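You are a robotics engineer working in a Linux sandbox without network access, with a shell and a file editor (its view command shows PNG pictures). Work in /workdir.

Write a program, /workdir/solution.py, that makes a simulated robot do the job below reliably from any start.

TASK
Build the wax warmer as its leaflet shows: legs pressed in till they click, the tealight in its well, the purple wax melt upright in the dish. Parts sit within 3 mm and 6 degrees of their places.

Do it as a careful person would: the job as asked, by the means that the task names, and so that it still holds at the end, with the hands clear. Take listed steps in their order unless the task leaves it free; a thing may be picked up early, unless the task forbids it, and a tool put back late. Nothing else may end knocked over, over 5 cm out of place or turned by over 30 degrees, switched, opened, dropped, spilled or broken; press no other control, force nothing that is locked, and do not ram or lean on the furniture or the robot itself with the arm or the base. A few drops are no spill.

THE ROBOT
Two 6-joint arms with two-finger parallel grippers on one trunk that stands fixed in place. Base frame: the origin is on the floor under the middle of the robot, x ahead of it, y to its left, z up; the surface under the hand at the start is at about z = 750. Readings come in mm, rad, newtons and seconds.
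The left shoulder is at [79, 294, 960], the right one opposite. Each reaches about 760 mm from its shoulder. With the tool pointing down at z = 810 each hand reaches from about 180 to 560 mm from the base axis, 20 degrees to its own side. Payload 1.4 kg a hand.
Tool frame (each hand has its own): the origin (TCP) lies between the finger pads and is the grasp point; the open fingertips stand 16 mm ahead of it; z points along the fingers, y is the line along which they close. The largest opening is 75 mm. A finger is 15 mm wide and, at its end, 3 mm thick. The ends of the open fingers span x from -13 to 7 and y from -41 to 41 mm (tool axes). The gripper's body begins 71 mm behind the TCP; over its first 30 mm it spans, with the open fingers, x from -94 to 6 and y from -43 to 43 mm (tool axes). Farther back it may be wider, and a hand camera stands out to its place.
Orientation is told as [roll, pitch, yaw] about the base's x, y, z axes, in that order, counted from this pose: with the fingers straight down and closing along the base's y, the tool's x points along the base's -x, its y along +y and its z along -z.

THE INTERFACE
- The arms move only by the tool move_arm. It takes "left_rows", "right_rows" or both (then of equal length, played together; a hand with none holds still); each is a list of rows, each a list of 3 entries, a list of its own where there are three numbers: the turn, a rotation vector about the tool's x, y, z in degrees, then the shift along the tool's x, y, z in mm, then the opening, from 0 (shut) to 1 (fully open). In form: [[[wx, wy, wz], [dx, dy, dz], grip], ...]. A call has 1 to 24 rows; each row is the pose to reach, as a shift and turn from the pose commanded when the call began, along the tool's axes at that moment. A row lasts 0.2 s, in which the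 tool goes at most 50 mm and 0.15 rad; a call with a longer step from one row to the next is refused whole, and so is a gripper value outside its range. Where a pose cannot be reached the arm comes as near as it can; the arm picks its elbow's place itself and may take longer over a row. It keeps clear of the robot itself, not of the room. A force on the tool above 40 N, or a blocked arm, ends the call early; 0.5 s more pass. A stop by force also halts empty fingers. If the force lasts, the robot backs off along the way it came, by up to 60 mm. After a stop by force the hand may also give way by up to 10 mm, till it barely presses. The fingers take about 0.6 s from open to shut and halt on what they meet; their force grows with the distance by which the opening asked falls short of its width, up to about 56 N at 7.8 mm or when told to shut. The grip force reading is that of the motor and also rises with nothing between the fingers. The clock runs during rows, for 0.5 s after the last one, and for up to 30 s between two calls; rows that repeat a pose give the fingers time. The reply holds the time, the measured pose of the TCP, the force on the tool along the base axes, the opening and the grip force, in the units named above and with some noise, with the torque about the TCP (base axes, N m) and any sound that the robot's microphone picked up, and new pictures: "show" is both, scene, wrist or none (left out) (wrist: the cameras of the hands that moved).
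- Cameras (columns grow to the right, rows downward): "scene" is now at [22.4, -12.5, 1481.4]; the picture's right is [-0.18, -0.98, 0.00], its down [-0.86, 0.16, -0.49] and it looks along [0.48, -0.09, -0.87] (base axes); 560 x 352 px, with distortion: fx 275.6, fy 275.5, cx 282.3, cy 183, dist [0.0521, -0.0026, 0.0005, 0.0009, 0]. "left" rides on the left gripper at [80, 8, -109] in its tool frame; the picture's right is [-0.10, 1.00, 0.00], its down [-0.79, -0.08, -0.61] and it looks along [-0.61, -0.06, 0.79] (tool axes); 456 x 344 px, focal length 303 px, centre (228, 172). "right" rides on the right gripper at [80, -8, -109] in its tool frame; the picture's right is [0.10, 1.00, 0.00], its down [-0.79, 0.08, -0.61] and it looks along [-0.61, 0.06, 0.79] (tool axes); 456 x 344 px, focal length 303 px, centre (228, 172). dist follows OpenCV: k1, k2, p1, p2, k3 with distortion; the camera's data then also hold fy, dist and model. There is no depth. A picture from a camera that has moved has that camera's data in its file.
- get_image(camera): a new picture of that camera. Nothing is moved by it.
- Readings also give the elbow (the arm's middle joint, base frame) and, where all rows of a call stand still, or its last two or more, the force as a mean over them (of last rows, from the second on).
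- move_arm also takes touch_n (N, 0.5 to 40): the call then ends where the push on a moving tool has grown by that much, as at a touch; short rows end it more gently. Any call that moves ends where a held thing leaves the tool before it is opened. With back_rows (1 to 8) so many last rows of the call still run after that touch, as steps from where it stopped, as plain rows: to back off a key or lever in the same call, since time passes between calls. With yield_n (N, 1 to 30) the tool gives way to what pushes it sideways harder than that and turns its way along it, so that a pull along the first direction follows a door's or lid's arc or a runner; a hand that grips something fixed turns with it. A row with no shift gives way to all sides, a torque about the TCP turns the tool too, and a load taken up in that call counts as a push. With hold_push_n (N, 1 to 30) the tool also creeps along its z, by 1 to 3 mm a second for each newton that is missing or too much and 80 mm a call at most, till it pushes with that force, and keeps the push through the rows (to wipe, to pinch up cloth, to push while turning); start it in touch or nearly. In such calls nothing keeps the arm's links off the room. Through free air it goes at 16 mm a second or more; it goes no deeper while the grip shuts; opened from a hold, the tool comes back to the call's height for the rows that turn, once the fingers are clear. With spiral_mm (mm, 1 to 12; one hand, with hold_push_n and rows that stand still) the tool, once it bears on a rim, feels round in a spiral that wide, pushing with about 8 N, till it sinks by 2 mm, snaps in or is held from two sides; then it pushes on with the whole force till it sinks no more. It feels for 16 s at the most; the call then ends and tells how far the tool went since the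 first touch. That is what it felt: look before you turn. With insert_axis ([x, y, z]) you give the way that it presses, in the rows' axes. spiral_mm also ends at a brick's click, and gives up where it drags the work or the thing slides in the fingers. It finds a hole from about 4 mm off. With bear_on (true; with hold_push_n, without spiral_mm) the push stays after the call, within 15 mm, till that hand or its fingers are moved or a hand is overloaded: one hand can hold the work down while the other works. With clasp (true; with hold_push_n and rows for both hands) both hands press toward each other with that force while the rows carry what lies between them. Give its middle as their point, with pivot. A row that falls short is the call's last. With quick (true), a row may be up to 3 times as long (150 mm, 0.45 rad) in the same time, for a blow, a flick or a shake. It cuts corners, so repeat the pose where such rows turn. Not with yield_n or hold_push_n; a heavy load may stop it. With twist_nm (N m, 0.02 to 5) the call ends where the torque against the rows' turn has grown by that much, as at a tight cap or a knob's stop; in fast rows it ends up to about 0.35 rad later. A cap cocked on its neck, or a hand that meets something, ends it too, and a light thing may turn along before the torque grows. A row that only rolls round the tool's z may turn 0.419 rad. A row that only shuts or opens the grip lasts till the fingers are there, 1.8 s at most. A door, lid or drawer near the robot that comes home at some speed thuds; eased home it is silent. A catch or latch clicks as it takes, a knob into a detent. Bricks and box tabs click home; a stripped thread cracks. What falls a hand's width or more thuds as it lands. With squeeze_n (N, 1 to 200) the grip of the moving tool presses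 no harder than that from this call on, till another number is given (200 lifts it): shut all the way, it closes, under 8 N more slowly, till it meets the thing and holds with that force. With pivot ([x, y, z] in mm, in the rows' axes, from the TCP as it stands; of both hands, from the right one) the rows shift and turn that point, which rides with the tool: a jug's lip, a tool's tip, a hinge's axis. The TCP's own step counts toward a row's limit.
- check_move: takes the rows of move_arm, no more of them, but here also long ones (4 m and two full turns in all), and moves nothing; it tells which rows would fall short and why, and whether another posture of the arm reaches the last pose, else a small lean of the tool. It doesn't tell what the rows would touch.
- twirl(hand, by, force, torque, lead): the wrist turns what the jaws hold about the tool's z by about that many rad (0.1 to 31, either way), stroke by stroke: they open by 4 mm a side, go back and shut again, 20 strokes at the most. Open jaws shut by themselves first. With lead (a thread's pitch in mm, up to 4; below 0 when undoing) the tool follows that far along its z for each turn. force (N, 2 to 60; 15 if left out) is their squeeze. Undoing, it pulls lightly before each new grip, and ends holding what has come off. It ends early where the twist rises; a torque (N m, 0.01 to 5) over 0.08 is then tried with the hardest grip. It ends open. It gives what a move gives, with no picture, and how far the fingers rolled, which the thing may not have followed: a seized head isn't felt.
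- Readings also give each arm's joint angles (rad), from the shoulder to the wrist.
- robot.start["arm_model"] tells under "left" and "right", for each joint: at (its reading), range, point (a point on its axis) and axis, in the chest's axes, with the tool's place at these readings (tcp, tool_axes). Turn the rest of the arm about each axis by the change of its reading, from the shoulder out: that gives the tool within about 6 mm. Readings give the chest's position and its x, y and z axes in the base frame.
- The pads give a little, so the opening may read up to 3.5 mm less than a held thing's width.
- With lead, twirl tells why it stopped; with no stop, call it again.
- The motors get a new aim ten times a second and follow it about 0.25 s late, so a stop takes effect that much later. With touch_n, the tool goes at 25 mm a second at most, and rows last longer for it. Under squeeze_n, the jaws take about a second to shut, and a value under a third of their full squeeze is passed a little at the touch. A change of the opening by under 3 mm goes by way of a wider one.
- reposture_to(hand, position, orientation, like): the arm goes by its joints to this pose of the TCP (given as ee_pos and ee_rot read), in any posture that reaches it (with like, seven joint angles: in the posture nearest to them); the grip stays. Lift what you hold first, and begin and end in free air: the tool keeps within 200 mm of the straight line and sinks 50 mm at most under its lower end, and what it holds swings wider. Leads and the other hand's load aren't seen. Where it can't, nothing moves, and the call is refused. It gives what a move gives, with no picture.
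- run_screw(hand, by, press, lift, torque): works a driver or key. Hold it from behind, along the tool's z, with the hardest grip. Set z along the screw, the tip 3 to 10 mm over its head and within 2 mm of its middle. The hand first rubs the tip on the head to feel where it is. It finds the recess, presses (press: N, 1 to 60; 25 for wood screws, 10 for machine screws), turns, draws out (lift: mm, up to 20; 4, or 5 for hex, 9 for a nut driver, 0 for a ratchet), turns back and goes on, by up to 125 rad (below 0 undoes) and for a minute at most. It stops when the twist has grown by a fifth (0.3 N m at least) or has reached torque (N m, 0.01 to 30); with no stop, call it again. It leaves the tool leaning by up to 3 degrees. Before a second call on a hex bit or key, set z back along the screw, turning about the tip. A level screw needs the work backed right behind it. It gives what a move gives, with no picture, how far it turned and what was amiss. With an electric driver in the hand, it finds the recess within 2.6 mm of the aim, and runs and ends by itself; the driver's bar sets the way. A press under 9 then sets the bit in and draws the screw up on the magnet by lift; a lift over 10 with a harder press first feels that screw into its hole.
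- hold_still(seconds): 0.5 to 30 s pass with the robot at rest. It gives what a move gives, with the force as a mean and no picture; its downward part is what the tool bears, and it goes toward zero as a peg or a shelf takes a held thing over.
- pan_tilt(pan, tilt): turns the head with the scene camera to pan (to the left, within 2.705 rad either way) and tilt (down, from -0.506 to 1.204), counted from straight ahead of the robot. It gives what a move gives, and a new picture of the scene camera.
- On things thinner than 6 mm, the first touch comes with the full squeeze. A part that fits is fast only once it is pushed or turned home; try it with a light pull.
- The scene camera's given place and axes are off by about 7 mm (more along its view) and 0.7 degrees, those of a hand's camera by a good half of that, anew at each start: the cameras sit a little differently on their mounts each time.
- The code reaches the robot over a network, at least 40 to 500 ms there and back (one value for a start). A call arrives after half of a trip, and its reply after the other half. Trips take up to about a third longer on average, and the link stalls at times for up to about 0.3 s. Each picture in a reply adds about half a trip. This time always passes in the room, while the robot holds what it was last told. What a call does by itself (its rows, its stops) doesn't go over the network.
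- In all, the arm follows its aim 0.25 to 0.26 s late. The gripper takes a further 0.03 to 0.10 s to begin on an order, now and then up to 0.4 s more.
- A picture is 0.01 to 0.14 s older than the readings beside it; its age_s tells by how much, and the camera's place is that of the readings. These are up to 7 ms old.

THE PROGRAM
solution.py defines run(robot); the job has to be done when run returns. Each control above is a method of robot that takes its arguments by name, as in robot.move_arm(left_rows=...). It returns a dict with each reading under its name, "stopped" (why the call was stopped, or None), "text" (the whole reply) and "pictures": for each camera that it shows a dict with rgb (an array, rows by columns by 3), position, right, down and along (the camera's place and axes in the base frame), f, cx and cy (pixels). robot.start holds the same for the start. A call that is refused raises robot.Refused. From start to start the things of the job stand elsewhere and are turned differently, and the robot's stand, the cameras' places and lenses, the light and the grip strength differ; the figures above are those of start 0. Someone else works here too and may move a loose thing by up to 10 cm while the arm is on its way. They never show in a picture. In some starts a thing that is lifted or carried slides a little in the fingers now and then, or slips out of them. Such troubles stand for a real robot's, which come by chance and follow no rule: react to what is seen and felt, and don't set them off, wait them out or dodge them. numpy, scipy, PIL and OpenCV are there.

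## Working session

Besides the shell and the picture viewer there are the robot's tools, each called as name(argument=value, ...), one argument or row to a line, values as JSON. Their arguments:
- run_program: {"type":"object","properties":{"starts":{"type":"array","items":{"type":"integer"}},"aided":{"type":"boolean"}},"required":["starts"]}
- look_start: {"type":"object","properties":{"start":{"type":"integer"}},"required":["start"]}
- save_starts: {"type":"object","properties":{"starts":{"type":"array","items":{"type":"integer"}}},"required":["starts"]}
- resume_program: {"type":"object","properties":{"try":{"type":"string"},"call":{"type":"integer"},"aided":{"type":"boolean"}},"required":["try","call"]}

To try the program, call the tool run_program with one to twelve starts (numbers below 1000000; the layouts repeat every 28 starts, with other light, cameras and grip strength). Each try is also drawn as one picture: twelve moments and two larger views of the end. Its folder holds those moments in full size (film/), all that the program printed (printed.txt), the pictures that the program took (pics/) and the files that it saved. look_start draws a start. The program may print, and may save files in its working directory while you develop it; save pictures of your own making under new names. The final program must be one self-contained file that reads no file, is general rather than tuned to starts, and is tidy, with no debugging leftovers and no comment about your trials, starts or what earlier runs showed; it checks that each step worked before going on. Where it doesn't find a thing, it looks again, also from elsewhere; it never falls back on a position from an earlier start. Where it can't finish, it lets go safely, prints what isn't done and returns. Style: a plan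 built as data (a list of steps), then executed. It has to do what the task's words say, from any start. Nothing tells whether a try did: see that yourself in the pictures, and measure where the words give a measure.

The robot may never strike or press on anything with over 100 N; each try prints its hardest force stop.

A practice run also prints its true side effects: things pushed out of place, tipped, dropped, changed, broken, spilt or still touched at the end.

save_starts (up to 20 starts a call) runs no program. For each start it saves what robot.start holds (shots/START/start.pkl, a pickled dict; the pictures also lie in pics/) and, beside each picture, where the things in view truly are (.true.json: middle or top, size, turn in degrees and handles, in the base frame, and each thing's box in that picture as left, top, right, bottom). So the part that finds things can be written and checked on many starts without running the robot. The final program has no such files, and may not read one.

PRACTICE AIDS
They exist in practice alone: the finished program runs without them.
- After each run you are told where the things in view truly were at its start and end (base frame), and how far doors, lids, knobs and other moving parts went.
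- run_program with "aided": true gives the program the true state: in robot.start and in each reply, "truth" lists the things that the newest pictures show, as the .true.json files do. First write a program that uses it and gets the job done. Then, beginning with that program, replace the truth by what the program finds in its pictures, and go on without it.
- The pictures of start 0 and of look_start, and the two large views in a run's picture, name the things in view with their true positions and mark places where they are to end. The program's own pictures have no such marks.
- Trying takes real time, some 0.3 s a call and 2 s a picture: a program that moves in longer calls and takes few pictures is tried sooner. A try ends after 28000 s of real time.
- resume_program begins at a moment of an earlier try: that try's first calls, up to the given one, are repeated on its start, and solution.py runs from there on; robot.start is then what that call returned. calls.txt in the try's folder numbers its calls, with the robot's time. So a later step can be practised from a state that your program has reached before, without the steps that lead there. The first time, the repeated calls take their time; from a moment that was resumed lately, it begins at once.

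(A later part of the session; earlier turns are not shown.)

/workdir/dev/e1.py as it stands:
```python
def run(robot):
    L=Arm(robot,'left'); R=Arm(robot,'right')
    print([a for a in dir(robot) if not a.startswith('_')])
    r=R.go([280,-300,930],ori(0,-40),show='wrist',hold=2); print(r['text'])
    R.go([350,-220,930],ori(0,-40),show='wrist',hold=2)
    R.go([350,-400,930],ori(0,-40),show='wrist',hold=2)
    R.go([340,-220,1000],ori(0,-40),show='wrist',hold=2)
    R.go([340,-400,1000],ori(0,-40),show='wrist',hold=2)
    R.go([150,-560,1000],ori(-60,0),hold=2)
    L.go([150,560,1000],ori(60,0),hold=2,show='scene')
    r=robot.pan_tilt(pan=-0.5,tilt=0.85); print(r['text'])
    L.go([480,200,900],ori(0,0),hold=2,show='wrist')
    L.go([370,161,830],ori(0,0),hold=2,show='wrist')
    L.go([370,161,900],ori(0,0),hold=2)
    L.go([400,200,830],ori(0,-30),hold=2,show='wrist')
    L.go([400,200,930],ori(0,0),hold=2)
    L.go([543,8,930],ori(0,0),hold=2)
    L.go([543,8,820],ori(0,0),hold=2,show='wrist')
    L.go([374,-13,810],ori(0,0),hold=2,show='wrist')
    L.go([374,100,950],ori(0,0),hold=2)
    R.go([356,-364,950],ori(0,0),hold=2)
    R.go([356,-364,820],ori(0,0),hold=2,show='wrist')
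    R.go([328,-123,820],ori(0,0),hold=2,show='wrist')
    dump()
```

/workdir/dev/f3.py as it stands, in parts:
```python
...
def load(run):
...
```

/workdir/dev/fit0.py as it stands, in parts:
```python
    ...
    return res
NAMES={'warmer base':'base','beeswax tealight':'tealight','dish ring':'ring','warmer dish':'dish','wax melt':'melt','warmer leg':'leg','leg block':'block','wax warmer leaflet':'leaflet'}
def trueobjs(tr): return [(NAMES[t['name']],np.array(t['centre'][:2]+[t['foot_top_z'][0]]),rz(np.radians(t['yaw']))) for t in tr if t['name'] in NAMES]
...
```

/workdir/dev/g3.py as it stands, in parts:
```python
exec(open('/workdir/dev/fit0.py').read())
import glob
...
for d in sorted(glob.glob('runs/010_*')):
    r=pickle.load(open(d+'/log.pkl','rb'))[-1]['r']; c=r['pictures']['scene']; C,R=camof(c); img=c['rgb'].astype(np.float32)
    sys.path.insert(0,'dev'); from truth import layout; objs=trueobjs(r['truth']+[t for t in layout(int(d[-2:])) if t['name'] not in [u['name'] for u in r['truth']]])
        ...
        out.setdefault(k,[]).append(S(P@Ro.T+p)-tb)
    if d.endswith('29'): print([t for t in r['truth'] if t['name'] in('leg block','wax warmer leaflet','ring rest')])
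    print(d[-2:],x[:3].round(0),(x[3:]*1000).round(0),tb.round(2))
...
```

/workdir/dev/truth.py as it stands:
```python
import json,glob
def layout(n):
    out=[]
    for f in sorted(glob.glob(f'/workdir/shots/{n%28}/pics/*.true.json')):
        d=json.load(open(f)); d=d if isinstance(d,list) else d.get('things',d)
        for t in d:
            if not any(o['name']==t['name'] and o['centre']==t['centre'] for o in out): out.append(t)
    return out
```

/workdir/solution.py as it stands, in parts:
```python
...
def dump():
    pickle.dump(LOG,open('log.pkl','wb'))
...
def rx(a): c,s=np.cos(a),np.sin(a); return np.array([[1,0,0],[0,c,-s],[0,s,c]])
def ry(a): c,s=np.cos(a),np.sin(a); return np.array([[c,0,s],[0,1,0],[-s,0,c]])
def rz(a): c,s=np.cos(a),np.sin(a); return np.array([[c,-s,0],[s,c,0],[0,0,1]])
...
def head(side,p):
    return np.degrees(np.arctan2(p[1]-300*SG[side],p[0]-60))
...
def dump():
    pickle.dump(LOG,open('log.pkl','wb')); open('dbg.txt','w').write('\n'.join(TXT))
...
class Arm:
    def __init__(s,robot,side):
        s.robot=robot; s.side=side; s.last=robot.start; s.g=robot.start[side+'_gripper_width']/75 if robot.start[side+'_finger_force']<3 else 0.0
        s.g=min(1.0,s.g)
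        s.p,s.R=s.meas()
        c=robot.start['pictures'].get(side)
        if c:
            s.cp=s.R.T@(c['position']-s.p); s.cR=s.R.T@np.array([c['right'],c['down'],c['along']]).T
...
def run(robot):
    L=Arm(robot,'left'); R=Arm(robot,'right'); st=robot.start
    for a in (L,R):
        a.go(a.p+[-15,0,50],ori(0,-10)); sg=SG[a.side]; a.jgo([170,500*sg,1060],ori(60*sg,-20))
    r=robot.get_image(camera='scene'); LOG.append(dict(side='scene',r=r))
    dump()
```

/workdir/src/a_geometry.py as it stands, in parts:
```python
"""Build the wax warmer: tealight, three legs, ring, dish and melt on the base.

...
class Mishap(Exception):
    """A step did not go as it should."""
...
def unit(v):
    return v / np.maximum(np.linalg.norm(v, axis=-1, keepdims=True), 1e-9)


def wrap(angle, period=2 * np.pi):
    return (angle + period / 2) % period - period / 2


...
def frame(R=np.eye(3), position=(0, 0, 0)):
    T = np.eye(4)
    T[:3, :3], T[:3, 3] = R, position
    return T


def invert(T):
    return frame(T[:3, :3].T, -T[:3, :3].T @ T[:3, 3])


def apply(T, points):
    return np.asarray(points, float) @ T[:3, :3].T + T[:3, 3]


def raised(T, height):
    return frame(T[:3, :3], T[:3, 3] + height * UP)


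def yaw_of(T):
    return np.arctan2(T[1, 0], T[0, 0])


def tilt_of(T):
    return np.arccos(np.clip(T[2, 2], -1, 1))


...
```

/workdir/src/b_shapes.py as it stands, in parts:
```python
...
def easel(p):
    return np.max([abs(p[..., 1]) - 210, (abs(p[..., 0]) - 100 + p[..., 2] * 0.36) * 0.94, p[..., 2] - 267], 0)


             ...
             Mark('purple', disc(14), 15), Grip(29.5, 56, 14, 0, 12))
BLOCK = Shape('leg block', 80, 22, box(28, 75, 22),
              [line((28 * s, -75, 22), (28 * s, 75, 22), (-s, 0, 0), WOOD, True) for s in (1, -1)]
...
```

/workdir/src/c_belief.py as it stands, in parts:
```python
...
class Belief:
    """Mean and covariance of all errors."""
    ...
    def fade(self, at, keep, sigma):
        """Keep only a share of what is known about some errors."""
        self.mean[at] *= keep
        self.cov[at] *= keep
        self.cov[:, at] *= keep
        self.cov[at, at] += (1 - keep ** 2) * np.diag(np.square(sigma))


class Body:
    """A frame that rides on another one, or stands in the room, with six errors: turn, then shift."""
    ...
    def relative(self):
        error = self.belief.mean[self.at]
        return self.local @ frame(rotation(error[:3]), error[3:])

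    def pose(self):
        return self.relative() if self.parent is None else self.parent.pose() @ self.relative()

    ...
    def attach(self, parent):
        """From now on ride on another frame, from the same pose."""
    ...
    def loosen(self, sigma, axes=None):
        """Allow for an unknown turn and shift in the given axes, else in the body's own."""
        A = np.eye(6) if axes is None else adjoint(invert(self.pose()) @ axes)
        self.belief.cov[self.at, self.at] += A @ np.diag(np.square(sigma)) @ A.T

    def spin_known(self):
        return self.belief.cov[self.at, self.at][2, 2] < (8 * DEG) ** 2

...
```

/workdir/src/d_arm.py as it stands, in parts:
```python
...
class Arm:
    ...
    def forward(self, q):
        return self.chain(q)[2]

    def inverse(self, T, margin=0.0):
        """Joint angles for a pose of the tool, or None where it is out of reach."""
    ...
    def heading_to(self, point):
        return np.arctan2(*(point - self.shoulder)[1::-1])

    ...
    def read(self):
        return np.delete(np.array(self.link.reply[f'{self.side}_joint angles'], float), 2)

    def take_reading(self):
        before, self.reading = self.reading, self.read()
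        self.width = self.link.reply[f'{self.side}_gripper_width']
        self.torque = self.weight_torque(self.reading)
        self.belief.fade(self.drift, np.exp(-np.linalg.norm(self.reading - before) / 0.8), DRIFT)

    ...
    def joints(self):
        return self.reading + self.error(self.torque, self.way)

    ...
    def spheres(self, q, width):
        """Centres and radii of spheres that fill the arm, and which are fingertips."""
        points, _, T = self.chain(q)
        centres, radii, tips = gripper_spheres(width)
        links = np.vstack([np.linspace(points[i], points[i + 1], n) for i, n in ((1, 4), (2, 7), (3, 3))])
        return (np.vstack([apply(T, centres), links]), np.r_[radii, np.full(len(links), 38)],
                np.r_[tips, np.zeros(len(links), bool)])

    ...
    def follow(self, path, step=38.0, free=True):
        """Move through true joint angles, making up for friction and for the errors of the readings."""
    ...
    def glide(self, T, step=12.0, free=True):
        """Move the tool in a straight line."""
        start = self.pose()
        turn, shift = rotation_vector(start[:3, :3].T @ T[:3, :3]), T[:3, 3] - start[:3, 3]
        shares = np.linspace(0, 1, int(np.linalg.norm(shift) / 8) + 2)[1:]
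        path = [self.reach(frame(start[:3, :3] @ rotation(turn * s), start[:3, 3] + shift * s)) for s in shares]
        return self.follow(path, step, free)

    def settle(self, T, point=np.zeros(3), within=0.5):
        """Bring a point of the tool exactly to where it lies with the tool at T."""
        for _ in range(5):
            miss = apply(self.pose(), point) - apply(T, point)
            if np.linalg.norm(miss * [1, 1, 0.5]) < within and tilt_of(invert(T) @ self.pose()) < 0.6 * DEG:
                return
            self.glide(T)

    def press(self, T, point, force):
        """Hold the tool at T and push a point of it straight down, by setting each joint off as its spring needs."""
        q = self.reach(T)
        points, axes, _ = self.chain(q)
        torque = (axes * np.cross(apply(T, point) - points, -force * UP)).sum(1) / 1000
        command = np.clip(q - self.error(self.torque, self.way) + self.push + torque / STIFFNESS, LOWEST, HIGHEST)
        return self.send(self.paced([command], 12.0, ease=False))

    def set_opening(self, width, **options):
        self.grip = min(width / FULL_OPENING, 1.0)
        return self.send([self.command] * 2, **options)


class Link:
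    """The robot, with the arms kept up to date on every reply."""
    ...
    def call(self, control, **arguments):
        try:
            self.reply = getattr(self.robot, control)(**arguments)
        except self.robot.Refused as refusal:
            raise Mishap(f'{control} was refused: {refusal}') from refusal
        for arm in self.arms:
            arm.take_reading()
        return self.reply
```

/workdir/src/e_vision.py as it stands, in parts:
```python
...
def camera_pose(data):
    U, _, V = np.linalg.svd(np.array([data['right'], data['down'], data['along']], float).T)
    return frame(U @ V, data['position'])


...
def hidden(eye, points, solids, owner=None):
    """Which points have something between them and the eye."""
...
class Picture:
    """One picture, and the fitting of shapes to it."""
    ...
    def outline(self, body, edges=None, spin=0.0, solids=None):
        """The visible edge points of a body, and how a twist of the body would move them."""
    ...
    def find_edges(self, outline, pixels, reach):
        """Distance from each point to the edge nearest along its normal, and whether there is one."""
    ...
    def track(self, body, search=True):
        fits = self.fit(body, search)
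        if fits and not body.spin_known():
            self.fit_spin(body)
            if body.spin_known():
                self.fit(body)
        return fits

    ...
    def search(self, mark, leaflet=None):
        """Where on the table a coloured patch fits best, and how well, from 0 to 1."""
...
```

```bash
cd /workdir; cat > src/f_plan.py <<'E'
# ---------------------------------------------------------------- choosing poses and ways

ANCHOR = np.array([0, 0, 10.0])                      # the point of the tool that goes on a part's axis
TIP_CORNERS = np.array([[6.3, 0, 16], [-8.3, 0, 16]])
Grasp = namedtuple('Grasp', 'arm hold heading')      # hand's pose on the part; hand's heading at the seat


def heading_of(T):
    return np.arctan2(-T[0, 1], T[1, 1])


def hold_pose(grip, pitch, spin, side):
    """The pose of the tool in the axes of the part that it grips."""
    R = rz(spin) @ ry(pitch) @ TOOL_DOWN
    height = grip.tips - ((TIP_CORNERS - ANCHOR) @ R[2]).min()
    return frame(R, rz(spin) @ [0, side * grip.offset, height] - R @ ANCHOR)


def above(arm, T, height):
    """Joint angles with the tool that much higher, leaning forward where it must."""
    heading = arm.heading_to(T[:3, 3])
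    for lean in np.arange(0, 50, 4) * DEG:
        R = rz(heading) @ ry(-lean) @ rz(-heading) @ T[:3, :3]
        q = arm.inverse(frame(R, T[:3, 3] + height * UP), 0.05)
        if q is not None:
            return q
    return None


def tucked(arm, q):
    return np.r_[q[0], arm.park[1:]]


def strain(q):
    """How awkward a posture is."""
    margin = min((q - LOWEST).min(), (HIGHEST - q).min())
    return 12 * abs(q[4] - np.pi / 2) + 5 * abs(q[5]) + 150 * max(0.2 - margin, 0)


class Room:
    """What one arm has to keep clear of, as believed now."""

    def __init__(self, arm, other, things, leaflet):
        self.arm, self.other = arm, other.spheres(other.joints(), other.width)[:2]
        self.things = [(thing, invert(thing.pose())) for thing in things if thing is not arm.held]
        self.leaflet = leaflet.pose()[:3, 3] if leaflet.known else np.array([2000.0, 0, TABLE])
        self.load = np.zeros((0, 3))
        if arm.held:
            shape, turns = arm.held.shape, np.arange(10) * 2 * np.pi / 10
            self.load = apply(arm.held.relative(), [(shape.radius * np.cos(a), shape.radius * np.sin(a), z)
                                                    for a in turns for z in np.linspace(0, shape.height, 3)])

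    def clearance(self, q, width, near=()):
        """The arm's least gap to anything. The fingertips may come close to the things in `near`."""
        centres, radii, tips = self.arm.spheres(q, width)
        if not near:
            centres = np.vstack([centres, apply(self.arm.forward(q), self.load)])
            radii, tips = np.r_[radii, np.zeros(len(self.load))], np.zeros(len(centres), bool)
        gaps = [(thing.shape.distance(apply(T, centres)) - radii)[~tips if thing in near else slice(None)].min()
                for thing, T in self.things]
        p = centres - self.leaflet
        table, wall = (p[:, 2] - radii)[~tips], 97 - p[:, 0] - radii
        next_table = np.minimum(np.maximum(720 - p[:, 1], p[:, 2] - 180), easel(p - [-95, 985, 0])) - radii
        other = np.linalg.norm(centres[:, None] - self.other[0], axis=2) - radii[:, None] - self.other[1] - 15
        return min(*gaps, table.min(), wall.min(), next_table.min(), other.min())

    def route(self, goal):
        """The shortest of some ways to a posture that keeps clear of everything."""
        arm, start, width = self.arm, self.arm.joints(), max(self.arm.width, 10)
        ends = [(arm.forward(q)[:3, 3], self.clearance(q, width)) for q in (start, goal)]
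        checked = {}

        def exits(q):
            lifts = [lift for lift in (above(arm, arm.forward(q), h) for h in (50, 110, 170)) if lift is not None]
            return [[]] + [[lift] for lift in lifts] + [[tucked(arm, q)]] + [[lift, tucked(arm, q)] for lift in lifts[1:2]]

        def spare(a, b):
            key = a.tobytes() + b.tobytes()
            if key not in checked:
                checked[key] = min(self.clearance(q, width) - min(30, *(
                    gap - 3 + 0.25 * np.linalg.norm(arm.forward(q)[:3, 3] - end) for end, gap in ends))
                    for q in np.linspace(a, b, int(abs(b - a).max() / 0.05) + 2))
            return checked[key]

        routes = [[start, *out, *back[::-1], goal] for out, back in product(exits(start), exits(goal))]
        routes.sort(key=lambda route: np.linalg.norm(np.diff(route, axis=0) * [2, 2, 2, 1, 1, 0.5], axis=1).sum())
        best = (-np.inf, None)
        for route in routes:
            least = min(spare(a, b) for a, b in zip(route, route[1:]))
            if least > best[0]:
                best = (least, route)
            if least >= 0:
                break
        if best[0] < -15:
            raise Mishap(f'the {arm.side} arm has no free way')
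        return best[1][1:]

    def hold_costs(self, shape, T, width, near, pitch, side):
        """For each spin of the hand about a part at T, what speaks against holding it so."""
        costs = np.full(36, np.inf)
        for i in range(36):
            hand = T @ hold_pose(shape.grip, pitch, i * 10 * DEG, side)
            q = self.arm.inverse(hand, 0.07)
            if q is None or abs(q[5]) > 1.5 or self.arm.inverse(raised(hand, 35), 0.04) is None:
                continue
            postures = [q] + [above(self.arm, hand, height) for height in (35, 85)]
            if all(posture is not None for posture in postures):
                gap = min(self.clearance(posture, width, near) for posture in postures)
                if gap > 2:
                    costs[i] = strain(q) + 600 / min(gap, 25)
        return costs

    def vantage(self, target, heading, pitch, distance, solids=(), must_see=None):
        """A free posture near the wished one from which the hand's camera sees a point."""
        arm, mount = self.arm, self.arm.camera.relative()
        spot = lambda reach: apply(mount, unit(np.array([0, -0.23, 1])) * reach)
        choices = []
        for turn, tilt, further in product(np.arange(-90, 91, 10), (-20, -10, 0, 10, 20), (0, 40, 90)):
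            R = rz(heading + turn * DEG) @ ry(pitch + tilt * DEG) @ TOOL_DOWN
            T = frame(R, target - R @ spot(distance + further))
            q = arm.inverse(T, 0.08)
            if q is not None:
                choices.append((0.5 * abs(turn) + 0.8 * abs(tilt) + 0.25 * further + strain(q), q, T))
        best = (np.inf, None)
        for cost, q, T in sorted(choices, key=lambda choice: choice[0]):
            if cost < best[0]:
                gap = self.clearance(q, FULL_OPENING)
                if gap > 25:
                    cost += 2 * max(45 - gap, 0)
                    if must_see is not None:
                        cost += 70 * hidden(apply(T, mount[:3, 3]), must_see, solids).mean()
                    best = min(best, (cost, q), key=lambda choice: choice[0])
        return best[1]


E
cat > src/g_job.py <<'E'
# ---------------------------------------------------------------- the job

# part goes on support, at `seat` in the support's axes, sinking `depth` from where it could first touch.
Step = namedtuple('Step', 'name part support seat depth clicks', defaults=[False])

STANDING = np.array([0.002, 0.002, 0, 15, 15, 0.3])
ATTEMPTS = 5


class Job:
    def __init__(self, robot):
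        self.belief = belief = Belief()
        self.link = Link(robot, belief)
        self.arms = self.link.arms
        self.head = Body(belief, None, None, np.eye(4), [0.01, 0.01, 0.01, 6, 6, 8])
        self.head_start = robot.start['head pan, tilt']
        self.leaflet, self.base, self.block, self.ring, self.dish, self.tealight, self.melt, self.rest = (
            Body(belief, shape) for shape in (LEAFLET, BASE, BLOCK, RING, DISH, TEALIGHT, MELT, REST))
        self.legs = [Body(belief, LEG, self.block, frame(position=(0, y, 11)), [0.012, 0.012, 0, 1, 1, 0.4])
                     for y in (-50, 0, 50)]
        self.marked = [self.leaflet, self.base, self.block, self.ring, self.dish, self.tealight, self.melt]
        self.mounted = []

    def plan(self):
        return ([Step('tealight in its well', self.tealight, self.base, (0, 0, 18), 4)]
                + [Step(f'leg {i + 1} pressed in', None, self.base, None, 11, True) for i in range(3)]
                + [Step('ring on the legs', self.ring, self.base, (0, 0, 97), 12),
                   Step('dish in the ring', self.dish, self.ring, (0, 0, 2), 6),
                   Step('melt in the dish', self.melt, self.dish, (0, 0, 3.4), 23)])

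    def things(self):
        return [thing for thing in self.marked[1:] + self.legs + [self.leaflet, self.rest] if thing.known]

    def other(self, arm):
        return self.arms[1 - self.arms.index(arm)]

    def room(self, arm):
        return Room(arm, self.other(arm), self.things(), self.leaflet)

    # moving about

    def travel(self, arm, goal):
        if abs(goal - arm.joints()).max() > 0.06:
            arm.follow(self.room(arm).route(goal))

    def park(self):
        for arm in sorted(self.arms, key=lambda arm: arm.held is not None):
            if abs(arm.park - arm.joints()).max() > 0.2:
                self.travel(arm, tucked(arm, arm.joints()))
                self.travel(arm, arm.park)

    # looking

    def picture(self, arm=None):
        name = arm.side if arm else 'scene'
        data = self.link.call('get_image', camera=name)['pictures'][name]
        if not arm:
            self.head.local = camera_pose(data)
        return Picture(data, arm.camera if arm else self.head, self.things() + self.arms)

    def look(self, arms, focus=()):
        """Correct the belief by the hands' pictures. Returns those things in `focus` that were seen."""
        seen = []
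        for arm in arms:
            picture = self.picture(arm)
            for thing in sorted(self.things(), key=lambda thing: thing not in focus):
                if thing.shape.edges and thing is not self.leaflet:
                    fits = picture.track(thing)
                    if fits is False and thing in focus and thing not in seen:
                        fits = self.find_nearby(picture, thing)
                    if fits and thing in focus:
                        seen.append(thing)
        return seen

    def find_nearby(self, picture, thing):
        """Try whether a thing has shifted, on the table or in the fingers."""
        mean, cov = self.belief.mean.copy(), self.belief.cov.copy()
        if isinstance(thing.parent, Arm):
            thing.loosen([0.01, 0.15, 0.03, 5, 0.3, 6], thing.parent.pose())
        elif thing.parent is None:
            thing.loosen([0, 0, 0.3 * (thing in (self.base, self.ring, self.block)), 10, 10, 0])
        else:
            thing.loosen([0.1, 0.1, 0, 4, 4, 4])
        if picture.track(thing):
            return True
        self.belief.mean, self.belief.cov = mean, cov
        return False

    def views(self):
        """Pictures of the table: straight ahead first, then from elsewhere."""
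        yield self.picture()
        pan, tilt = self.head_start
        for turn, nod in ((0.35, 0.1), (-0.35, 0.1), (0, -0.15)):
            self.link.call('pan_tilt', pan=pan + turn, tilt=min(tilt + nod, 1.2))
            self.head.loosen([0.003, 0.003, 0.003, 1, 1, 1])
            yield self.picture()
        self.link.call('pan_tilt', pan=pan, tilt=tilt)
        for arm, swing in product(self.arms, (0.0, 0.5)):
            self.travel(arm, np.r_[swing, arm.park[1:]])
            yield self.picture(arm)
            self.park()

    def survey(self, needed):
        """Find the loose things on the table, or see that they are still where they were."""
        self.park()
        missing = [thing for thing in self.marked if thing.parent is None]
        for picture in self.views():
            missing = [thing for thing in missing if not self.locate(picture, thing)]
            if not any(thing in missing for thing in needed):
                return
        raise Mishap('cannot find the ' + ', the '.join(t.shape.name for t in needed if t in missing))

    def locate(self, picture, thing):
        if thing is self.leaflet and thing.known:
            return True
        if not (self.leaflet.known or thing is self.leaflet):
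            return False
        score, T = picture.search(thing.shape.mark, self.leaflet if self.leaflet.known else None)
        if score < (0.25 if thing is self.leaflet else 0.4):
            return thing.known and bool(picture.fit(thing))
        moved = not thing.known or np.linalg.norm((T - thing.pose())[:2, 3]) > 10
        if moved:
            sigma = STANDING.copy()
            if thing in (self.base, self.ring):
                sigma[2] = 1.0
            elif thing in (self.block, self.leaflet):
                sigma[2] = 0.06
            if thing.known:
                T = T @ frame(rz(wrap(yaw_of(thing.pose()) - yaw_of(T), np.pi if thing is self.block else 2 * np.pi)
                                 * (thing is not self.block)))
            if thing is self.ring:
                T, sigma[5] = raised(T, 14), 5 if thing.known else 0.5
                self.rest.put(None, raised(T, -14), np.zeros(6))
            thing.put(None, T, sigma)
            picture.solids = self.things() + self.arms
            picture.track(thing, search=False)
        return True

    def calibrate(self):
        """Learn each arm's errors from its own fingers and from views of the base."""
        for arm in self.arms:
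            target = apply(self.base.pose(), 15 * UP)
            for turn, pitch, distance in ((0, -15, 300), (30, -35, 260), (-30, -20, 240)):
                q = self.room(arm).vantage(target, arm.heading_to(target) + turn * DEG, pitch * DEG, distance)
                if q is not None:
                    self.travel(arm, q)
                    if not self.look([arm], [self.base]):
                        raise Mishap('the base is not where it was')
            self.park()

    def inspect(self, thing):
        """Look at a thing with three holes from close by until it is known how they lie."""
        target = apply(thing.pose(), thing.shape.height * UP)
        arms = sorted(self.arms, key=lambda arm: abs(np.linalg.norm(target - arm.shoulder) - 420))
        for arm, distance in product(arms, (220, 190)):
            if thing.spin_known():
                return
            q = self.room(arm).vantage(target, arm.heading_to(target), -12 * DEG, distance)
            if q is not None:
                self.travel(arm, q)
                seen = self.look([arm], [thing])
                self.park()
                if not seen:
                    raise Mishap(f'the {thing.shape.name} is not where it was')
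        if not thing.spin_known():
            raise Mishap(f'cannot see the holes of the {thing.shape.name}')

    # one step

    def complete(self, step):
        """Fill in which leg goes next and into which hole: the nearest leg into the farthest free hole."""
        if step.part is not None:
            return step
        away = lambda point: np.linalg.norm(point - [0, 0, TABLE])
        taken = [leg.relative()[:2, 3] for leg in self.legs if leg in self.mounted]
        holes = [(*hole, 11) for hole in HOLES if all(np.linalg.norm(at - hole) > 20 for at in taken)]
        leg = min((leg for leg in self.legs if leg not in self.mounted), key=lambda leg: away(leg.pose()[:3, 3]))
        return step._replace(part=leg, seat=max(holes, key=lambda hole: away(apply(self.base.pose(), hole))))

    def seat_pose(self, step):
        """Where the part belongs: upright as the base is, over its place on the support."""
        return frame(self.base.pose()[:3, :3], apply(step.support.pose(), step.seat))

    def choose_grasp(self, step):
        part, grip, best = step.part, step.part.shape.grip, (np.inf, None)
        start, seat = part.pose(), self.seat_pose(step)
        period = 12 if part is self.ring else 1
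        for arm in self.arms:
            room = self.room(arm)
            for pitch, side in product(np.arange(-15, -61, -5), (1, -1) if grip.offset else (1,)):
                extra = 0.7 * abs(pitch + 24) + 1.5 * max(-pitch - 35, 0)
                if extra + 48 > best[0]:
                    continue
                picks = room.hold_costs(part.shape, start, grip.opening, (part, self.rest) if grip.offset else (part,),
                                        pitch * DEG, side)
                if np.isinf(picks).all():
                    continue
                places = room.hold_costs(part.shape, seat, grip.width + 12, (part, step.support), pitch * DEG, side)
                costs = picks[:, None] + places + extra
                costs[np.subtract.outer(np.arange(36), np.arange(36)) % period > 0] = np.inf
                i, j = np.unravel_index(costs.argmin(), costs.shape)
                if costs[i, j] < best[0]:
                    best = (costs[i, j], Grasp(arm, hold_pose(grip, pitch * DEG, i * 10 * DEG, side),
                                               yaw_of(seat) + j * 10 * DEG))
        if best[1] is None:
            raise Mishap(f'no hand can bring the {part.shape.name} to its place')
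        return best[1]

    def pick(self, part, grasp):
        arm, grip, planned = grasp.arm, part.shape.grip, part.pose()
        hand = lambda: part.pose() @ grasp.hold

        def check():
            if not self.look([arm], [part]) or np.linalg.norm((part.pose() - planned)[:3, 3]) > 15:
                raise Mishap(f'the {part.shape.name} is not where it was')

        arm.set_opening(grip.opening)
        self.travel(arm, above(arm, hand(), 85))
        check()
        arm.glide(raised(hand(), 33), 20)
        check()
        arm.settle(raised(hand(), 8), within=1.0)
        check()
        arm.settle(hand(), within=0.9)
        arm.set_opening(0, squeeze_n=grip.squeeze)
        if not grip.width - 6 < arm.width < grip.width + 3:
            raise Mishap(f'the fingers missed the {part.shape.name}')
        self.take_hold(arm, part)
        arm.glide(raised(arm.pose(), 32))
        self.check_hold(arm)

    def take_hold(self, arm, part):
        """The part now rides with the hand, centred and squared by the fingers."""
        part.attach(arm)
        T, grip = part.relative(), part.shape.grip
        anchor = apply(invert(T), ANCHOR)
        R = rx(np.arctan2(T[1, 2], T[2, 2]) if T[2, 2] > 0 else np.arctan2(-T[1, 2], -T[2, 2])) @ T[:3, :3]
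        point = apply(T, anchor[2] * UP)
        point[1] = np.sign(point[1]) * grip.offset
        part.put(arm, frame(R, point - R @ (anchor[2] * UP)), np.zeros(6))
        part.loosen([0.03 if grip.offset else 0.008, 0.025, 0.03 if grip.offset else 0.0, 1.2, 0.5, 1.2], arm.pose())
        arm.held = part
        self.belief.fade(arm.drift, 0.8, DRIFT)

    def check_hold(self, arm):
        if arm.width < arm.held.shape.grip.width - 7:
            raise Mishap(f'the {arm.held.shape.name} slipped out of the fingers')

    def place(self, step, grasp):
        arm, part, watcher = grasp.arm, step.part, self.other(grasp.arm)
        period = 120 * DEG if part is self.ring else 1e-9
        foot = lambda: part.relative()[:3, 3]

        def hand(gap):
            seat, held = self.seat_pose(step), invert(part.relative())
            spin = grasp.heading - heading_of(seat @ held)
            return raised(seat @ frame(rz(spin - wrap(spin, period))) @ held, gap)

        def check():
            self.check_hold(arm)
            part.loosen([0.002, 0.01, 0.003, 0.5, 0.05, 0.6], arm.pose())
            seen = self.look([watcher, arm], [self.base, part])
            if self.base not in seen:
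                raise Mishap('the base is not where it was')
            if part not in seen:
                raise Mishap(f'cannot see the {part.shape.name} in the hand')

        self.travel(arm, above(arm, hand(0), step.depth + 25))
        self.watch(watcher, arm, self.seat_pose(step), part.shape)
        check()
        for attempt in range(4):
            arm.glide(hand(step.depth + 9))
            for _ in range(4):
                arm.settle(hand(step.depth + 3), foot(), 0.4)
                check()
                if np.linalg.norm((part.pose() - self.seat_pose(step))[:2, 3]) < 0.6:
                    break
            arm.glide(hand(-1.0), 3.0, free=False)
            check()
            if (part.pose() - self.seat_pose(step))[2, 3] < max(step.depth - 3.5, 1.8) * (step.clicks or step.depth < 5) + 2.5 * (not step.clicks and step.depth >= 5):
                break
        else:
            raise Mishap(f'the {part.shape.name} does not go into its place')
        if step.clicks:
            self.press_home(arm, hand(0), foot())
        self.release(arm, step.support)

    def watch(self, watcher, arm, seat, shape):
        """Bring the free hand's camera to where it sees the seat from the side."""
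        target = apply(seat, 12 * UP)
        across = heading_of(arm.pose()) - watcher.sign * 75 * DEG
        must_see = apply(seat, [(0, 0, z) for z in (shape.height if shape.height < 30 else 14, 28, 40)])
        solids = [thing for thing in self.things() if thing is not arm.held]
        q = self.room(watcher).vantage(target, across, -25 * DEG, 245, solids, must_see)
        if q is not None:
            watcher.set_opening(FULL_OPENING)
            self.travel(watcher, q)

    def press_home(self, arm, T, foot):
        for force in (5, 10, 15, 20, 25, 30):
            reply = arm.press(T, foot, force)
            if 'click' in reply['text']:
                break
        arm.press(T, foot, 0)

    def release(self, arm, support):
        part, arm.held = arm.held, None
        part.attach(support)
        arm.set_opening(min(part.shape.grip.width + (8 if part is self.melt else 14), FULL_OPENING))
        top = apply(part.pose(), part.shape.height * UP)[2]
        arm.glide(raised(arm.pose(), 14), 6.0)
        arm.follow([above(arm, arm.pose(), top + 40 - arm.pose()[2, 3])], 15.0)

    def verify(self, step, arm):
        part = step.part
        part.loosen([0.03, 0.03, 0, 1.0, 1.0, 1.0])
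        if not self.look([self.other(arm), arm], [part]):
            raise Mishap(f'cannot see the {part.shape.name} in its place')
        off = invert(self.seat_pose(step)) @ part.pose()
        if np.linalg.norm(off[:3, 3]) > 2.5 or tilt_of(off) > 5 * DEG:
            raise Mishap(f'the {part.shape.name} does not sit in its place')

    def mount(self, step):
        self.survey([self.base] + [step.part] * (step.part is not None and step.part.parent is None))
        self.inspect(self.base)
        if step.part is self.ring:
            self.inspect(self.ring)
        step = self.complete(step)
        grasp = self.choose_grasp(step)
        self.pick(step.part, grasp)
        self.place(step, grasp)
        self.verify(step, grasp.arm)
        self.mounted.append(step.part)

    def prepare(self):
        for arm in self.arms:
            Picture(self.link.robot.start['pictures'][arm.side], arm.camera, []).fit(arm)
        self.survey(self.marked)
        self.calibrate()

    def build(self):
        self.prepare()
        for step in self.plan():
            self.mount(step)
        self.park()


def run(robot):
    Job(robot).build()
E
cat > dev/tail.py <<'E'


# ======== development hooks (not part of the final program)
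import pickle, time, traceback, zlib
DBG = []; REC = []; DRAW = {}
def say(*a): DBG.append(' '.join(str(x) for x in a))
np.set_printoptions(suppress=True, precision=1, linewidth=200)
class Spy:
    def __init__(s, robot): s.r = robot; s.start = robot.start; s.Refused = robot.Refused; REC.append(('start', None, robot.start))
    def __getattr__(s, name):
        def f(**kw):
            try: r = getattr(s.r, name)(**kw)
            except s.r.Refused as e:
                REC.append((name, kw, str(e))); say('REFUSED', name, e); raise
            REC.append((name, kw, r))
            extra = [x for x in r['text'].split('\n') if x and not x.startswith(('left_', 'right_', 'chest', 'head', 'time', 'left joints', 'right joints', 'picture', 'truth'))]
            if name == 'move_arm':
                side = 'left' if 'left_rows' in kw else 'right'
                say(f'  #{len(REC)-1} t{r["time_s"]} {side[0]} n{len(kw[side+"_rows"])} p', np.array(r[side+'_ee_pos']), 'F', np.array(r[side+'_force']), 'w', r[side+'_gripper_width'], r[side+'_finger_force'], r['stopped'] or '', extra or '')
            elif extra: say('  #', len(REC)-1, name, extra)
            return r
        return f
JOB = [None]
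def relto(job, th):
    T = invert(job.base.pose()) @ th.pose()
    return f'{T[:3,3]} tilt {tilt_of(T)/DEG:.1f}'
def hook(cls, name, before=None, after=None):
    old = getattr(cls, name)
    def new(self, *a, **k):
        c = before(self, *a, **k) if before else None
        r = old(self, *a, **k)
        if after: after(self, r, c, *a, **k)
        return r
    setattr(cls, name, new)
def nm(b): return b.side if isinstance(b, Arm) else b.shape.name
def _pic(self, r, c, *a, **k):
    self.n = len(REC)-1; self.name = a[1].parent.side[0] if a[1].parent else 's'; self.log = []; self.marks = []
    DBG.append(self); DRAW[self.n] = self if KEEP else None
KEEP = False
hook(Picture, '__init__', after=_pic)
def _fit0(self, body, *a, **k):
    o = self.outline(body); return body.pose(), o.pixels, (invert(self.camera.pose()) @ body.pose())
def _fit(self, r, c, body, *a, **k):
    if r is None: return
    o = self.outline(body); off, found = self.find_edges(o, o.pixels, 2) if len(o.pixels) else (np.zeros(0), np.zeros(0, bool))
    good = found & (abs(off) < 1.1); d = np.linalg.norm((invert(self.camera.pose()) @ body.pose() - c[2])[:3, 3])
    self.log.append(f'{nm(body)[:5]}{"" if r else "!"}({len(off)} {good.mean() if len(off) else 0:.2f} d{d:.1f})'); self.marks.append((o.pixels, good, r))
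hook(Picture, 'fit', _fit0, _fit)
Picture.__str__ = lambda s: f'  pic #{s.n} {s.name} ' + ' '.join(s.log)
hook(Picture, 'search', after=lambda self, r, c, mark, *a: self.log.append(f'[{mark.colour} {r[0]:.2f}]'))
for _n in ('survey', 'calibrate', 'inspect', 'pick', 'place', 'watch', 'press_home', 'release', 'verify'):
    hook(Job, _n, lambda self, *a, _n=_n, **k: say(_n, f'cpu {time.process_time():.0f}'))
def _look(self, r, c, arms, focus=()):
    for th in focus:
        if th is not self.base and th.known:
            say('   ', nm(th), 'on base', relto(self, th), 'abs', th.pose()[:3, 3], *(('in hand', th.relative()[:3, 3], th.relative()[:3, 2]*57.3) if isinstance(th.parent, Arm) else ()))
hook(Job, 'look', after=_look)
hook(Job, 'choose_grasp', after=lambda self, g, c, step: say('GRASP', step.name, g.arm.side, 'pitch', round(np.arccos(-g.hold[2, 2])/DEG), 'head', round(heading_of(step.part.pose() @ g.hold)/DEG), '->', round(wrap(g.heading)/DEG), f'cpu {time.process_time():.0f}'))
hook(Job, '__init__', lambda self, *a: JOB.__setitem__(0, self))
_mi = Mishap.__init__
def _m(self, *a): say('MISHAP', *a); _mi(self, *a)
Mishap.__init__ = _m
_run = run
def finish():
    job = JOB[0]
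    if job:
        for th in job.things(): say('END', nm(th), th.pose()[:3, 3], round(yaw_of(th.pose())/DEG), 'tilt %.1f' % (tilt_of(th.pose())/DEG))
    open('dbg.txt', 'w').write('\n'.join(str(x) for x in DBG) + '\n')
def run(robot):
    try: _run(Spy(robot))
    except Exception:
        say(traceback.format_exc()); print(traceback.format_exc()[-300:])
    finish()
    for name, kw, r in REC:
        if isinstance(r, dict):
            for c in r['pictures'].values():
                if not isinstance(c['rgb'], bytes): c['rgb'] = cv2.imencode('.png', np.ascontiguousarray(c['rgb']))[1].tobytes()
    pickle.dump(REC, open('rec.pkl', 'wb'))
E
cat > mk.sh <<'E'
#!/bin/bash
cd /workdir; cat src/[a-g]_*.py > core.py; cat core.py dev/tail.py > solution.py; python3 -c "import ast;ast.parse(open('solution.py').read())"
E
chmod +x mk.sh; ./mk.sh
cat > dev/t1.py <<'E'
# offline test of the survey on the parked pictures
import sys,glob; sys.path[:0]=['/workdir','/workdir/dev']
exec(open('/workdir/solution.py').read())
from truth import layout
N={'base':'warmer base','tealight':'beeswax tealight','ring':'dish ring','dish':'warmer dish','melt':'wax melt','leg block':'leg block','leaflet':'wax warmer leaflet'}
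class Fake:
    Refused=KeyError
    def __init__(s,start,r): s.start=start; s.r=r
    def get_image(s,camera): return s.r
for d in sorted(glob.glob('/workdir/runs/010_*')):
    n=int(d[-2:]); r=pickle.load(open(d+'/log.pkl','rb'))[-1]['r']; st=pickle.load(open(f'/workdir/shots/{n%28}/start.pkl','rb'))
    job=Job(Fake(st,r)); t=time.time()
    fing=[Picture(st['pictures'][a.side],a.camera,[]).fit(a) for a in job.arms]
    p=job.picture(); ok=[job.locate(p,th) for th in job.marked]
    print(n,fing,p,'%.1fs'%(time.time()-t))
    L=layout(n); out=[]
    for th in job.marked:
        tr=[t for t in L if t['name']==N[th.shape.name]]
        if tr and th.known: out.append(f"{th.shape.name[:5]}{th.pose()[:2,3]-tr[0]['centre'][:2]}"+(f"{wrap(yaw_of(th.pose())/DEG-tr[0]['yaw']-90*(th in(job.block,job.leaflet)),120 if th in(job.base,job.ring) else 180):.0f}" if th.spin_known() and th in (job.base,job.ring,job.block,job.leaflet) else ''))
    print('    ',*out)
    if n in(29,31,37):
        job.calib=None
        for step in job.plan():
            for b in (job.base,job.ring): job.belief.cov[b.at.start+2,b.at.start+2]=0
            step=job.complete(step); t=time.time()
            try: g=job.choose_grasp(step); print('     ',DBG[-1],'%.1fs'%(time.time()-t))
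            except Mishap as e: print('     ',e)
            step.part.put(step.support,frame(position=step.seat),np.zeros(6)); job.mounted.append(step.part)
E
python3 dev/t1.py
```

```text
Traceback (most recent call last):
  File "/workdir/dev/t1.py", line 14, in <module>
    p=job.picture(); ok=[job.locate(p,th) for th in job.marked]
  File "<string>", line 978, in picture
  File "<string>", line 557, in call
  File "<string>", line 436, in take_reading
  File "<string>", line 433, in read
KeyError: 'left_joint angles'
```

```bash
cd /workdir; python3 - <<'E'
import pickle
r=pickle.load(open('runs/010_start29/log.pkl','rb'))[-1]['r']; print(list(r), r['text'][:600]); print({k:v for k,v in r['pictures']['scene'].items() if k!='rgb'})
E
wc -l core.py
```

```text
['stopped', 'text', 'taken', 'truth', 'pictures'] taken
{'position': array([  25.4,  -28.5, 1489.1]), 'right': array([-0.3708, -0.9287,  0.    ]), 'down': array([-0.7601,  0.3035, -0.5746]), 'along': array([ 0.5336, -0.2131, -0.8185]), 'f': 244.3, 'cx': 282.3, 'cy': 183.0, 'fy': 244.2, 'dist': array([ 0.0521, -0.0026,  0.0005,  0.0009,  0.    ]), 'model': 'radial', 'age_s': 0.042}
1271 core.py
```

```bash
cd /workdir; python3 - <<'E'
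import re
def sub(f,a,b):
    s=open(f).read(); assert s.count(a)==1,(f,a,s.count(a)); open(f,'w').write(s.replace(a,b))
sub('src/d_arm.py',"""            self.reply = getattr(self.robot, control)(**arguments)
        except self.robot.Refused as refusal:
            raise Mishap(f'{control} was refused: {refusal}') from refusal
        for arm in self.arms:
            arm.take_reading()
        return self.reply
""","""            reply = getattr(self.robot, control)(**arguments)
        except self.robot.Refused as refusal:
            raise Mishap(f'{control} was refused: {refusal}') from refusal
        if 'left_joint angles' in reply:
            self.reply = reply
            for arm in self.arms:
                arm.take_reading()
        return reply
""")
sub('src/g_job.py',"""        seen = []
        for arm in arms:
""","""        seen = []
        self.link.call('hold_still', seconds=0.5)
        for arm in arms:
""")
E
cat > ed.py <<'E'
def sub(f,a,b):
    import glob
    f=glob.glob(f'/workdir/src/{f}_*.py')[0] if len(f)==1 else '/workdir/'+f
    s=open(f).read(); assert s.count(a)==1,(f,a,s.count(a)); open(f,'w').write(s.replace(a,b))
def span(f,a,b,new):
    """replace from the start of a up to the start of b"""
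    import glob
    f=glob.glob(f'/workdir/src/{f}_*.py')[0] if len(f)==1 else '/workdir/'+f
    s=open(f).read(); assert s.count(a)==1,(f,a,s.count(a)); i=s.index(a); j=s.index(b,i+len(a)) if b else len(s)
    open(f,'w').write(s[:i]+new+s[j:])
E
./mk.sh; python3 dev/t1.py
```

```text
29 [True, True]   pic #-1 s [white 0.53] leafl(21 1.00 d8.1) [green 0.98] base(35 0.94 d6.0) base(70 0.93 d5.6) [wood 0.89] [black 0.94] ring(35 0.94 d1.6) [white 1.00] dish(31 0.94 d4.4) [wax 1.00] teali(12 1.00 d0.8) [purple 1.00] melt(16 1.00 d3.7) 6.3s
     leafl[7.3 2.8]1 base[ 1.1 -0.8]-0 leg b[ 2. -1.]-1 ring[ 0.9 -2.8] dish[ 4.3 -2.8] teali[ 5.2 -1.7] melt[ 2.  -1.7]
      GRASP tealight in its well right pitch 25 head -20 -> 22 cpu 8 0.6s
      GRASP leg 1 pressed in right pitch 30 head 24 -> 22 cpu 10 1.5s
      GRASP leg 2 pressed in right pitch 45 head -6 -> -48 cpu 12 2.1s
      GRASP leg 3 pressed in right pitch 25 head 34 -> 22 cpu 13 1.2s
      GRASP ring on the legs right pitch 25 head 70 -> 22 cpu 16 3.6s
      GRASP dish in the ring right pitch 25 head -10 -> 42 cpu 18 1.2s
      GRASP melt in the dish right pitch 25 head 20 -> 22 cpu 19 1.6s
31 [True, True]   pic #-1 s [white 0.56] leafl(22 0.77 d2.3) [green 0.99] base(42 0.83 d5.0) base(78 0.91 d5.1) [wood 0.86] [black 0.96] ring(42 0.93 d2.4) [white 1.00] dish(16 0.88 d0.4) [wax 0.84] teali(12 1.00 d1.4) [purple 0.99] melt(16 1.00 d7.3) 6.2s
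     leafl[10.6 -7. ]0 base[6.2 0.1]-0 leg b[9.5 0. ]2 ring[5.6 1.1] dish[ 9.6 -3. ] teali[ 6.2 -0.3] melt[4.9 0.2]
      GRASP tealight in its well right pitch 25 head 20 -> 21 cpu 28 1.3s
      GRASP leg 1 pressed in right pitch 35 head 32 -> 21 cpu 28 0.4s
      GRASP leg 2 pressed in right pitch 45 head 2 -> 21 cpu 29 0.5s
      GRASP leg 3 pressed in right pitch 55 head 12 -> 31 cpu 29 0.5s
      GRASP ring on the legs right pitch 25 head 70 -> 21 cpu 32 3.5s
      GRASP dish in the ring right pitch 25 head -10 -> 41 cpu 34 1.2s
      GRASP melt in the dish right pitch 25 head 0 -> 21 cpu 35 1.3s
33 [True, True]   pic #-1 s [white 0.53] leafl(12 1.00 d8.2) [green 0.99] base(18 1.00 d6.7) [wood 0.88] [black 0.92] ring(29 0.97 d1.6) [white 1.00] dish(29 1.00 d2.9) [wax 0.98] teali(12 1.00 d0.6) [purple 1.00] melt(15 1.00 d6.5) 6.1s
     leafl[12.3 -2.6]1 base[ 4.7 -2.2] leg b[9. 1.]3 ring[ 5.6 -1.1] dish[ 8.6 -5.9] teali[ 7.6 -2.3] melt[ 7.8 -1.1]
34 [True, True]   pic #-1 s [white 0.50] leafl!(19 0.21 d0.0) [green 0.99] [wood 0.89] [black 0.74] ring(38 0.87 d3.3) ring(74 0.84 d1.1) [white 0.99] dish(35 1.00 d4.1) [wax 1.00] teali(12 1.00 d1.1) [purple 1.00] melt(16 1.00 d2.9) 5.9s
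     leafl[406.5 -74. ]-2 base[ 10.5 -18. ] leg b[ 12.5 -10. ]-4 ring[  7.8 -12.2]-1 dish[  3.6 -14.7] teali[  2.1 -16.3] melt[  7.7 -14.2]
37 [True, True]   pic #-1 s [white 0.57] leafl(23 0.78 d4.2) [green 0.99] base(42 1.00 d5.8) base(78 1.00 d6.8) [wood 0.89] [black 0.96] ring(20 0.90 d1.9) [white 1.00] dish(24 0.79 d2.9) [wax 1.00] teali(12 1.00 d0.5) [purple 1.00] 6.1s
     leafl[20.5 -4.4]1 base[12.   2.5]1 leg b[16.   3.5]-1 ring[9.2 4.2] dish[17.  -3.9] teali[11.   0.4] melt[15.5  1. ]
      GRASP tealight in its well right pitch 25 head 30 -> 8 cpu 57 1.5s
      GRASP leg 1 pressed in right pitch 30 head -6 -> -2 cpu 57 0.8s
      GRASP leg 2 pressed in right pitch 30 head -6 -> 18 cpu 58 0.9s
      GRASP leg 3 pressed in right pitch 25 head 14 -> 8 cpu 59 0.7s
      GRASP ring on the legs right pitch 25 head 60 -> 28 cpu 62 3.3s
      GRASP dish in the ring right pitch 25 head -20 -> -2 cpu 64 1.2s
      GRASP melt in the dish right pitch 30 head 70 -> 8 cpu 65 1.5s
39 [True, True]   pic #-1 s [white 0.53] leafl(15 1.00 d11.5) [green 0.99] base(27 0.89 d4.1) base(52 0.96 d3.1) [wood 0.85] [black 0.96] ring(40 0.90 d1.5) [white 1.00] dish(36 0.94 d3.9) [wax 0.98] teali(12 1.00 d1.1) [purple 1.00] melt(16 1.00 d5.4) 6.1s
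     leafl[ 8.7 -2.3]0 base[ 5.5 -2.4]-1 leg b[ 5.5 -2.5]4 ring[ 4.  -0.9] dish[ 6.2 -5.9] teali[ 6.6 -3.5] melt[ 4.  -1.8]
40 [True, True]   pic #-1 s [white 0.56] leafl(23 0.87 d10.8) [green 0.99] base(41 0.83 d4.2) base(77 0.87 d5.2) [wood 0.84] [black 0.85] ring(38 0.92 d1.1) [white 1.00] dish(26 0.92 d4.3) [wax 1.00] [purple 1.00] melt(16 0.88 d4.3) 6.1s
     leafl[  4.2 -12.5]-0 base[ -0.6 -14.3]0 ring[ -2.4 -13. ] dish[  1.4 -16.9] teali[  1.5 -17. ] melt[ -1. -16.]
44 [True, True]   pic #-1 s [white 0.55] leafl(12 1.00 d1.5) [green 0.98] base(36 0.89 d6.4) base(73 0.93 d1.3) [wood 0.88] [black 0.91] ring(37 0.97 d1.3) [white 1.00] dish(31 0.87 d4.2) [wax 0.99] [purple 1.00] melt(13 1.00 d6.2) 6.1s
     leafl[10.6 -0. ]-0 base[ 6.6 -1. ]-0 leg b[8.5 4. ]0 ring[ 6.3 -1.1] dish[ 8.3 -1.7] teali[7.5 0. ] melt[ 6.3 -0.1]
45 [True, True]   pic #-1 s [white 0.52] leafl(17 1.00 d10.6) [green 0.99] base(34 0.82 d6.2) base(69 0.91 d4.3) [wood 0.90] [black 0.95] ring(34 1.00 d1.7) [white 1.00] dish(31 1.00 d2.4) [wax 0.96] teali(12 1.00 d2.7) [purple 1.00] melt(16 1.00 d3.8) 6.1s
     leafl[9.3 4.3]-0 base[6.1 4.5]1 leg b[6. 7.]-1 ring[3.6 5.1] dish[4.9 2.3] teali[5.2 1.8] melt[4.3 5.3]
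```

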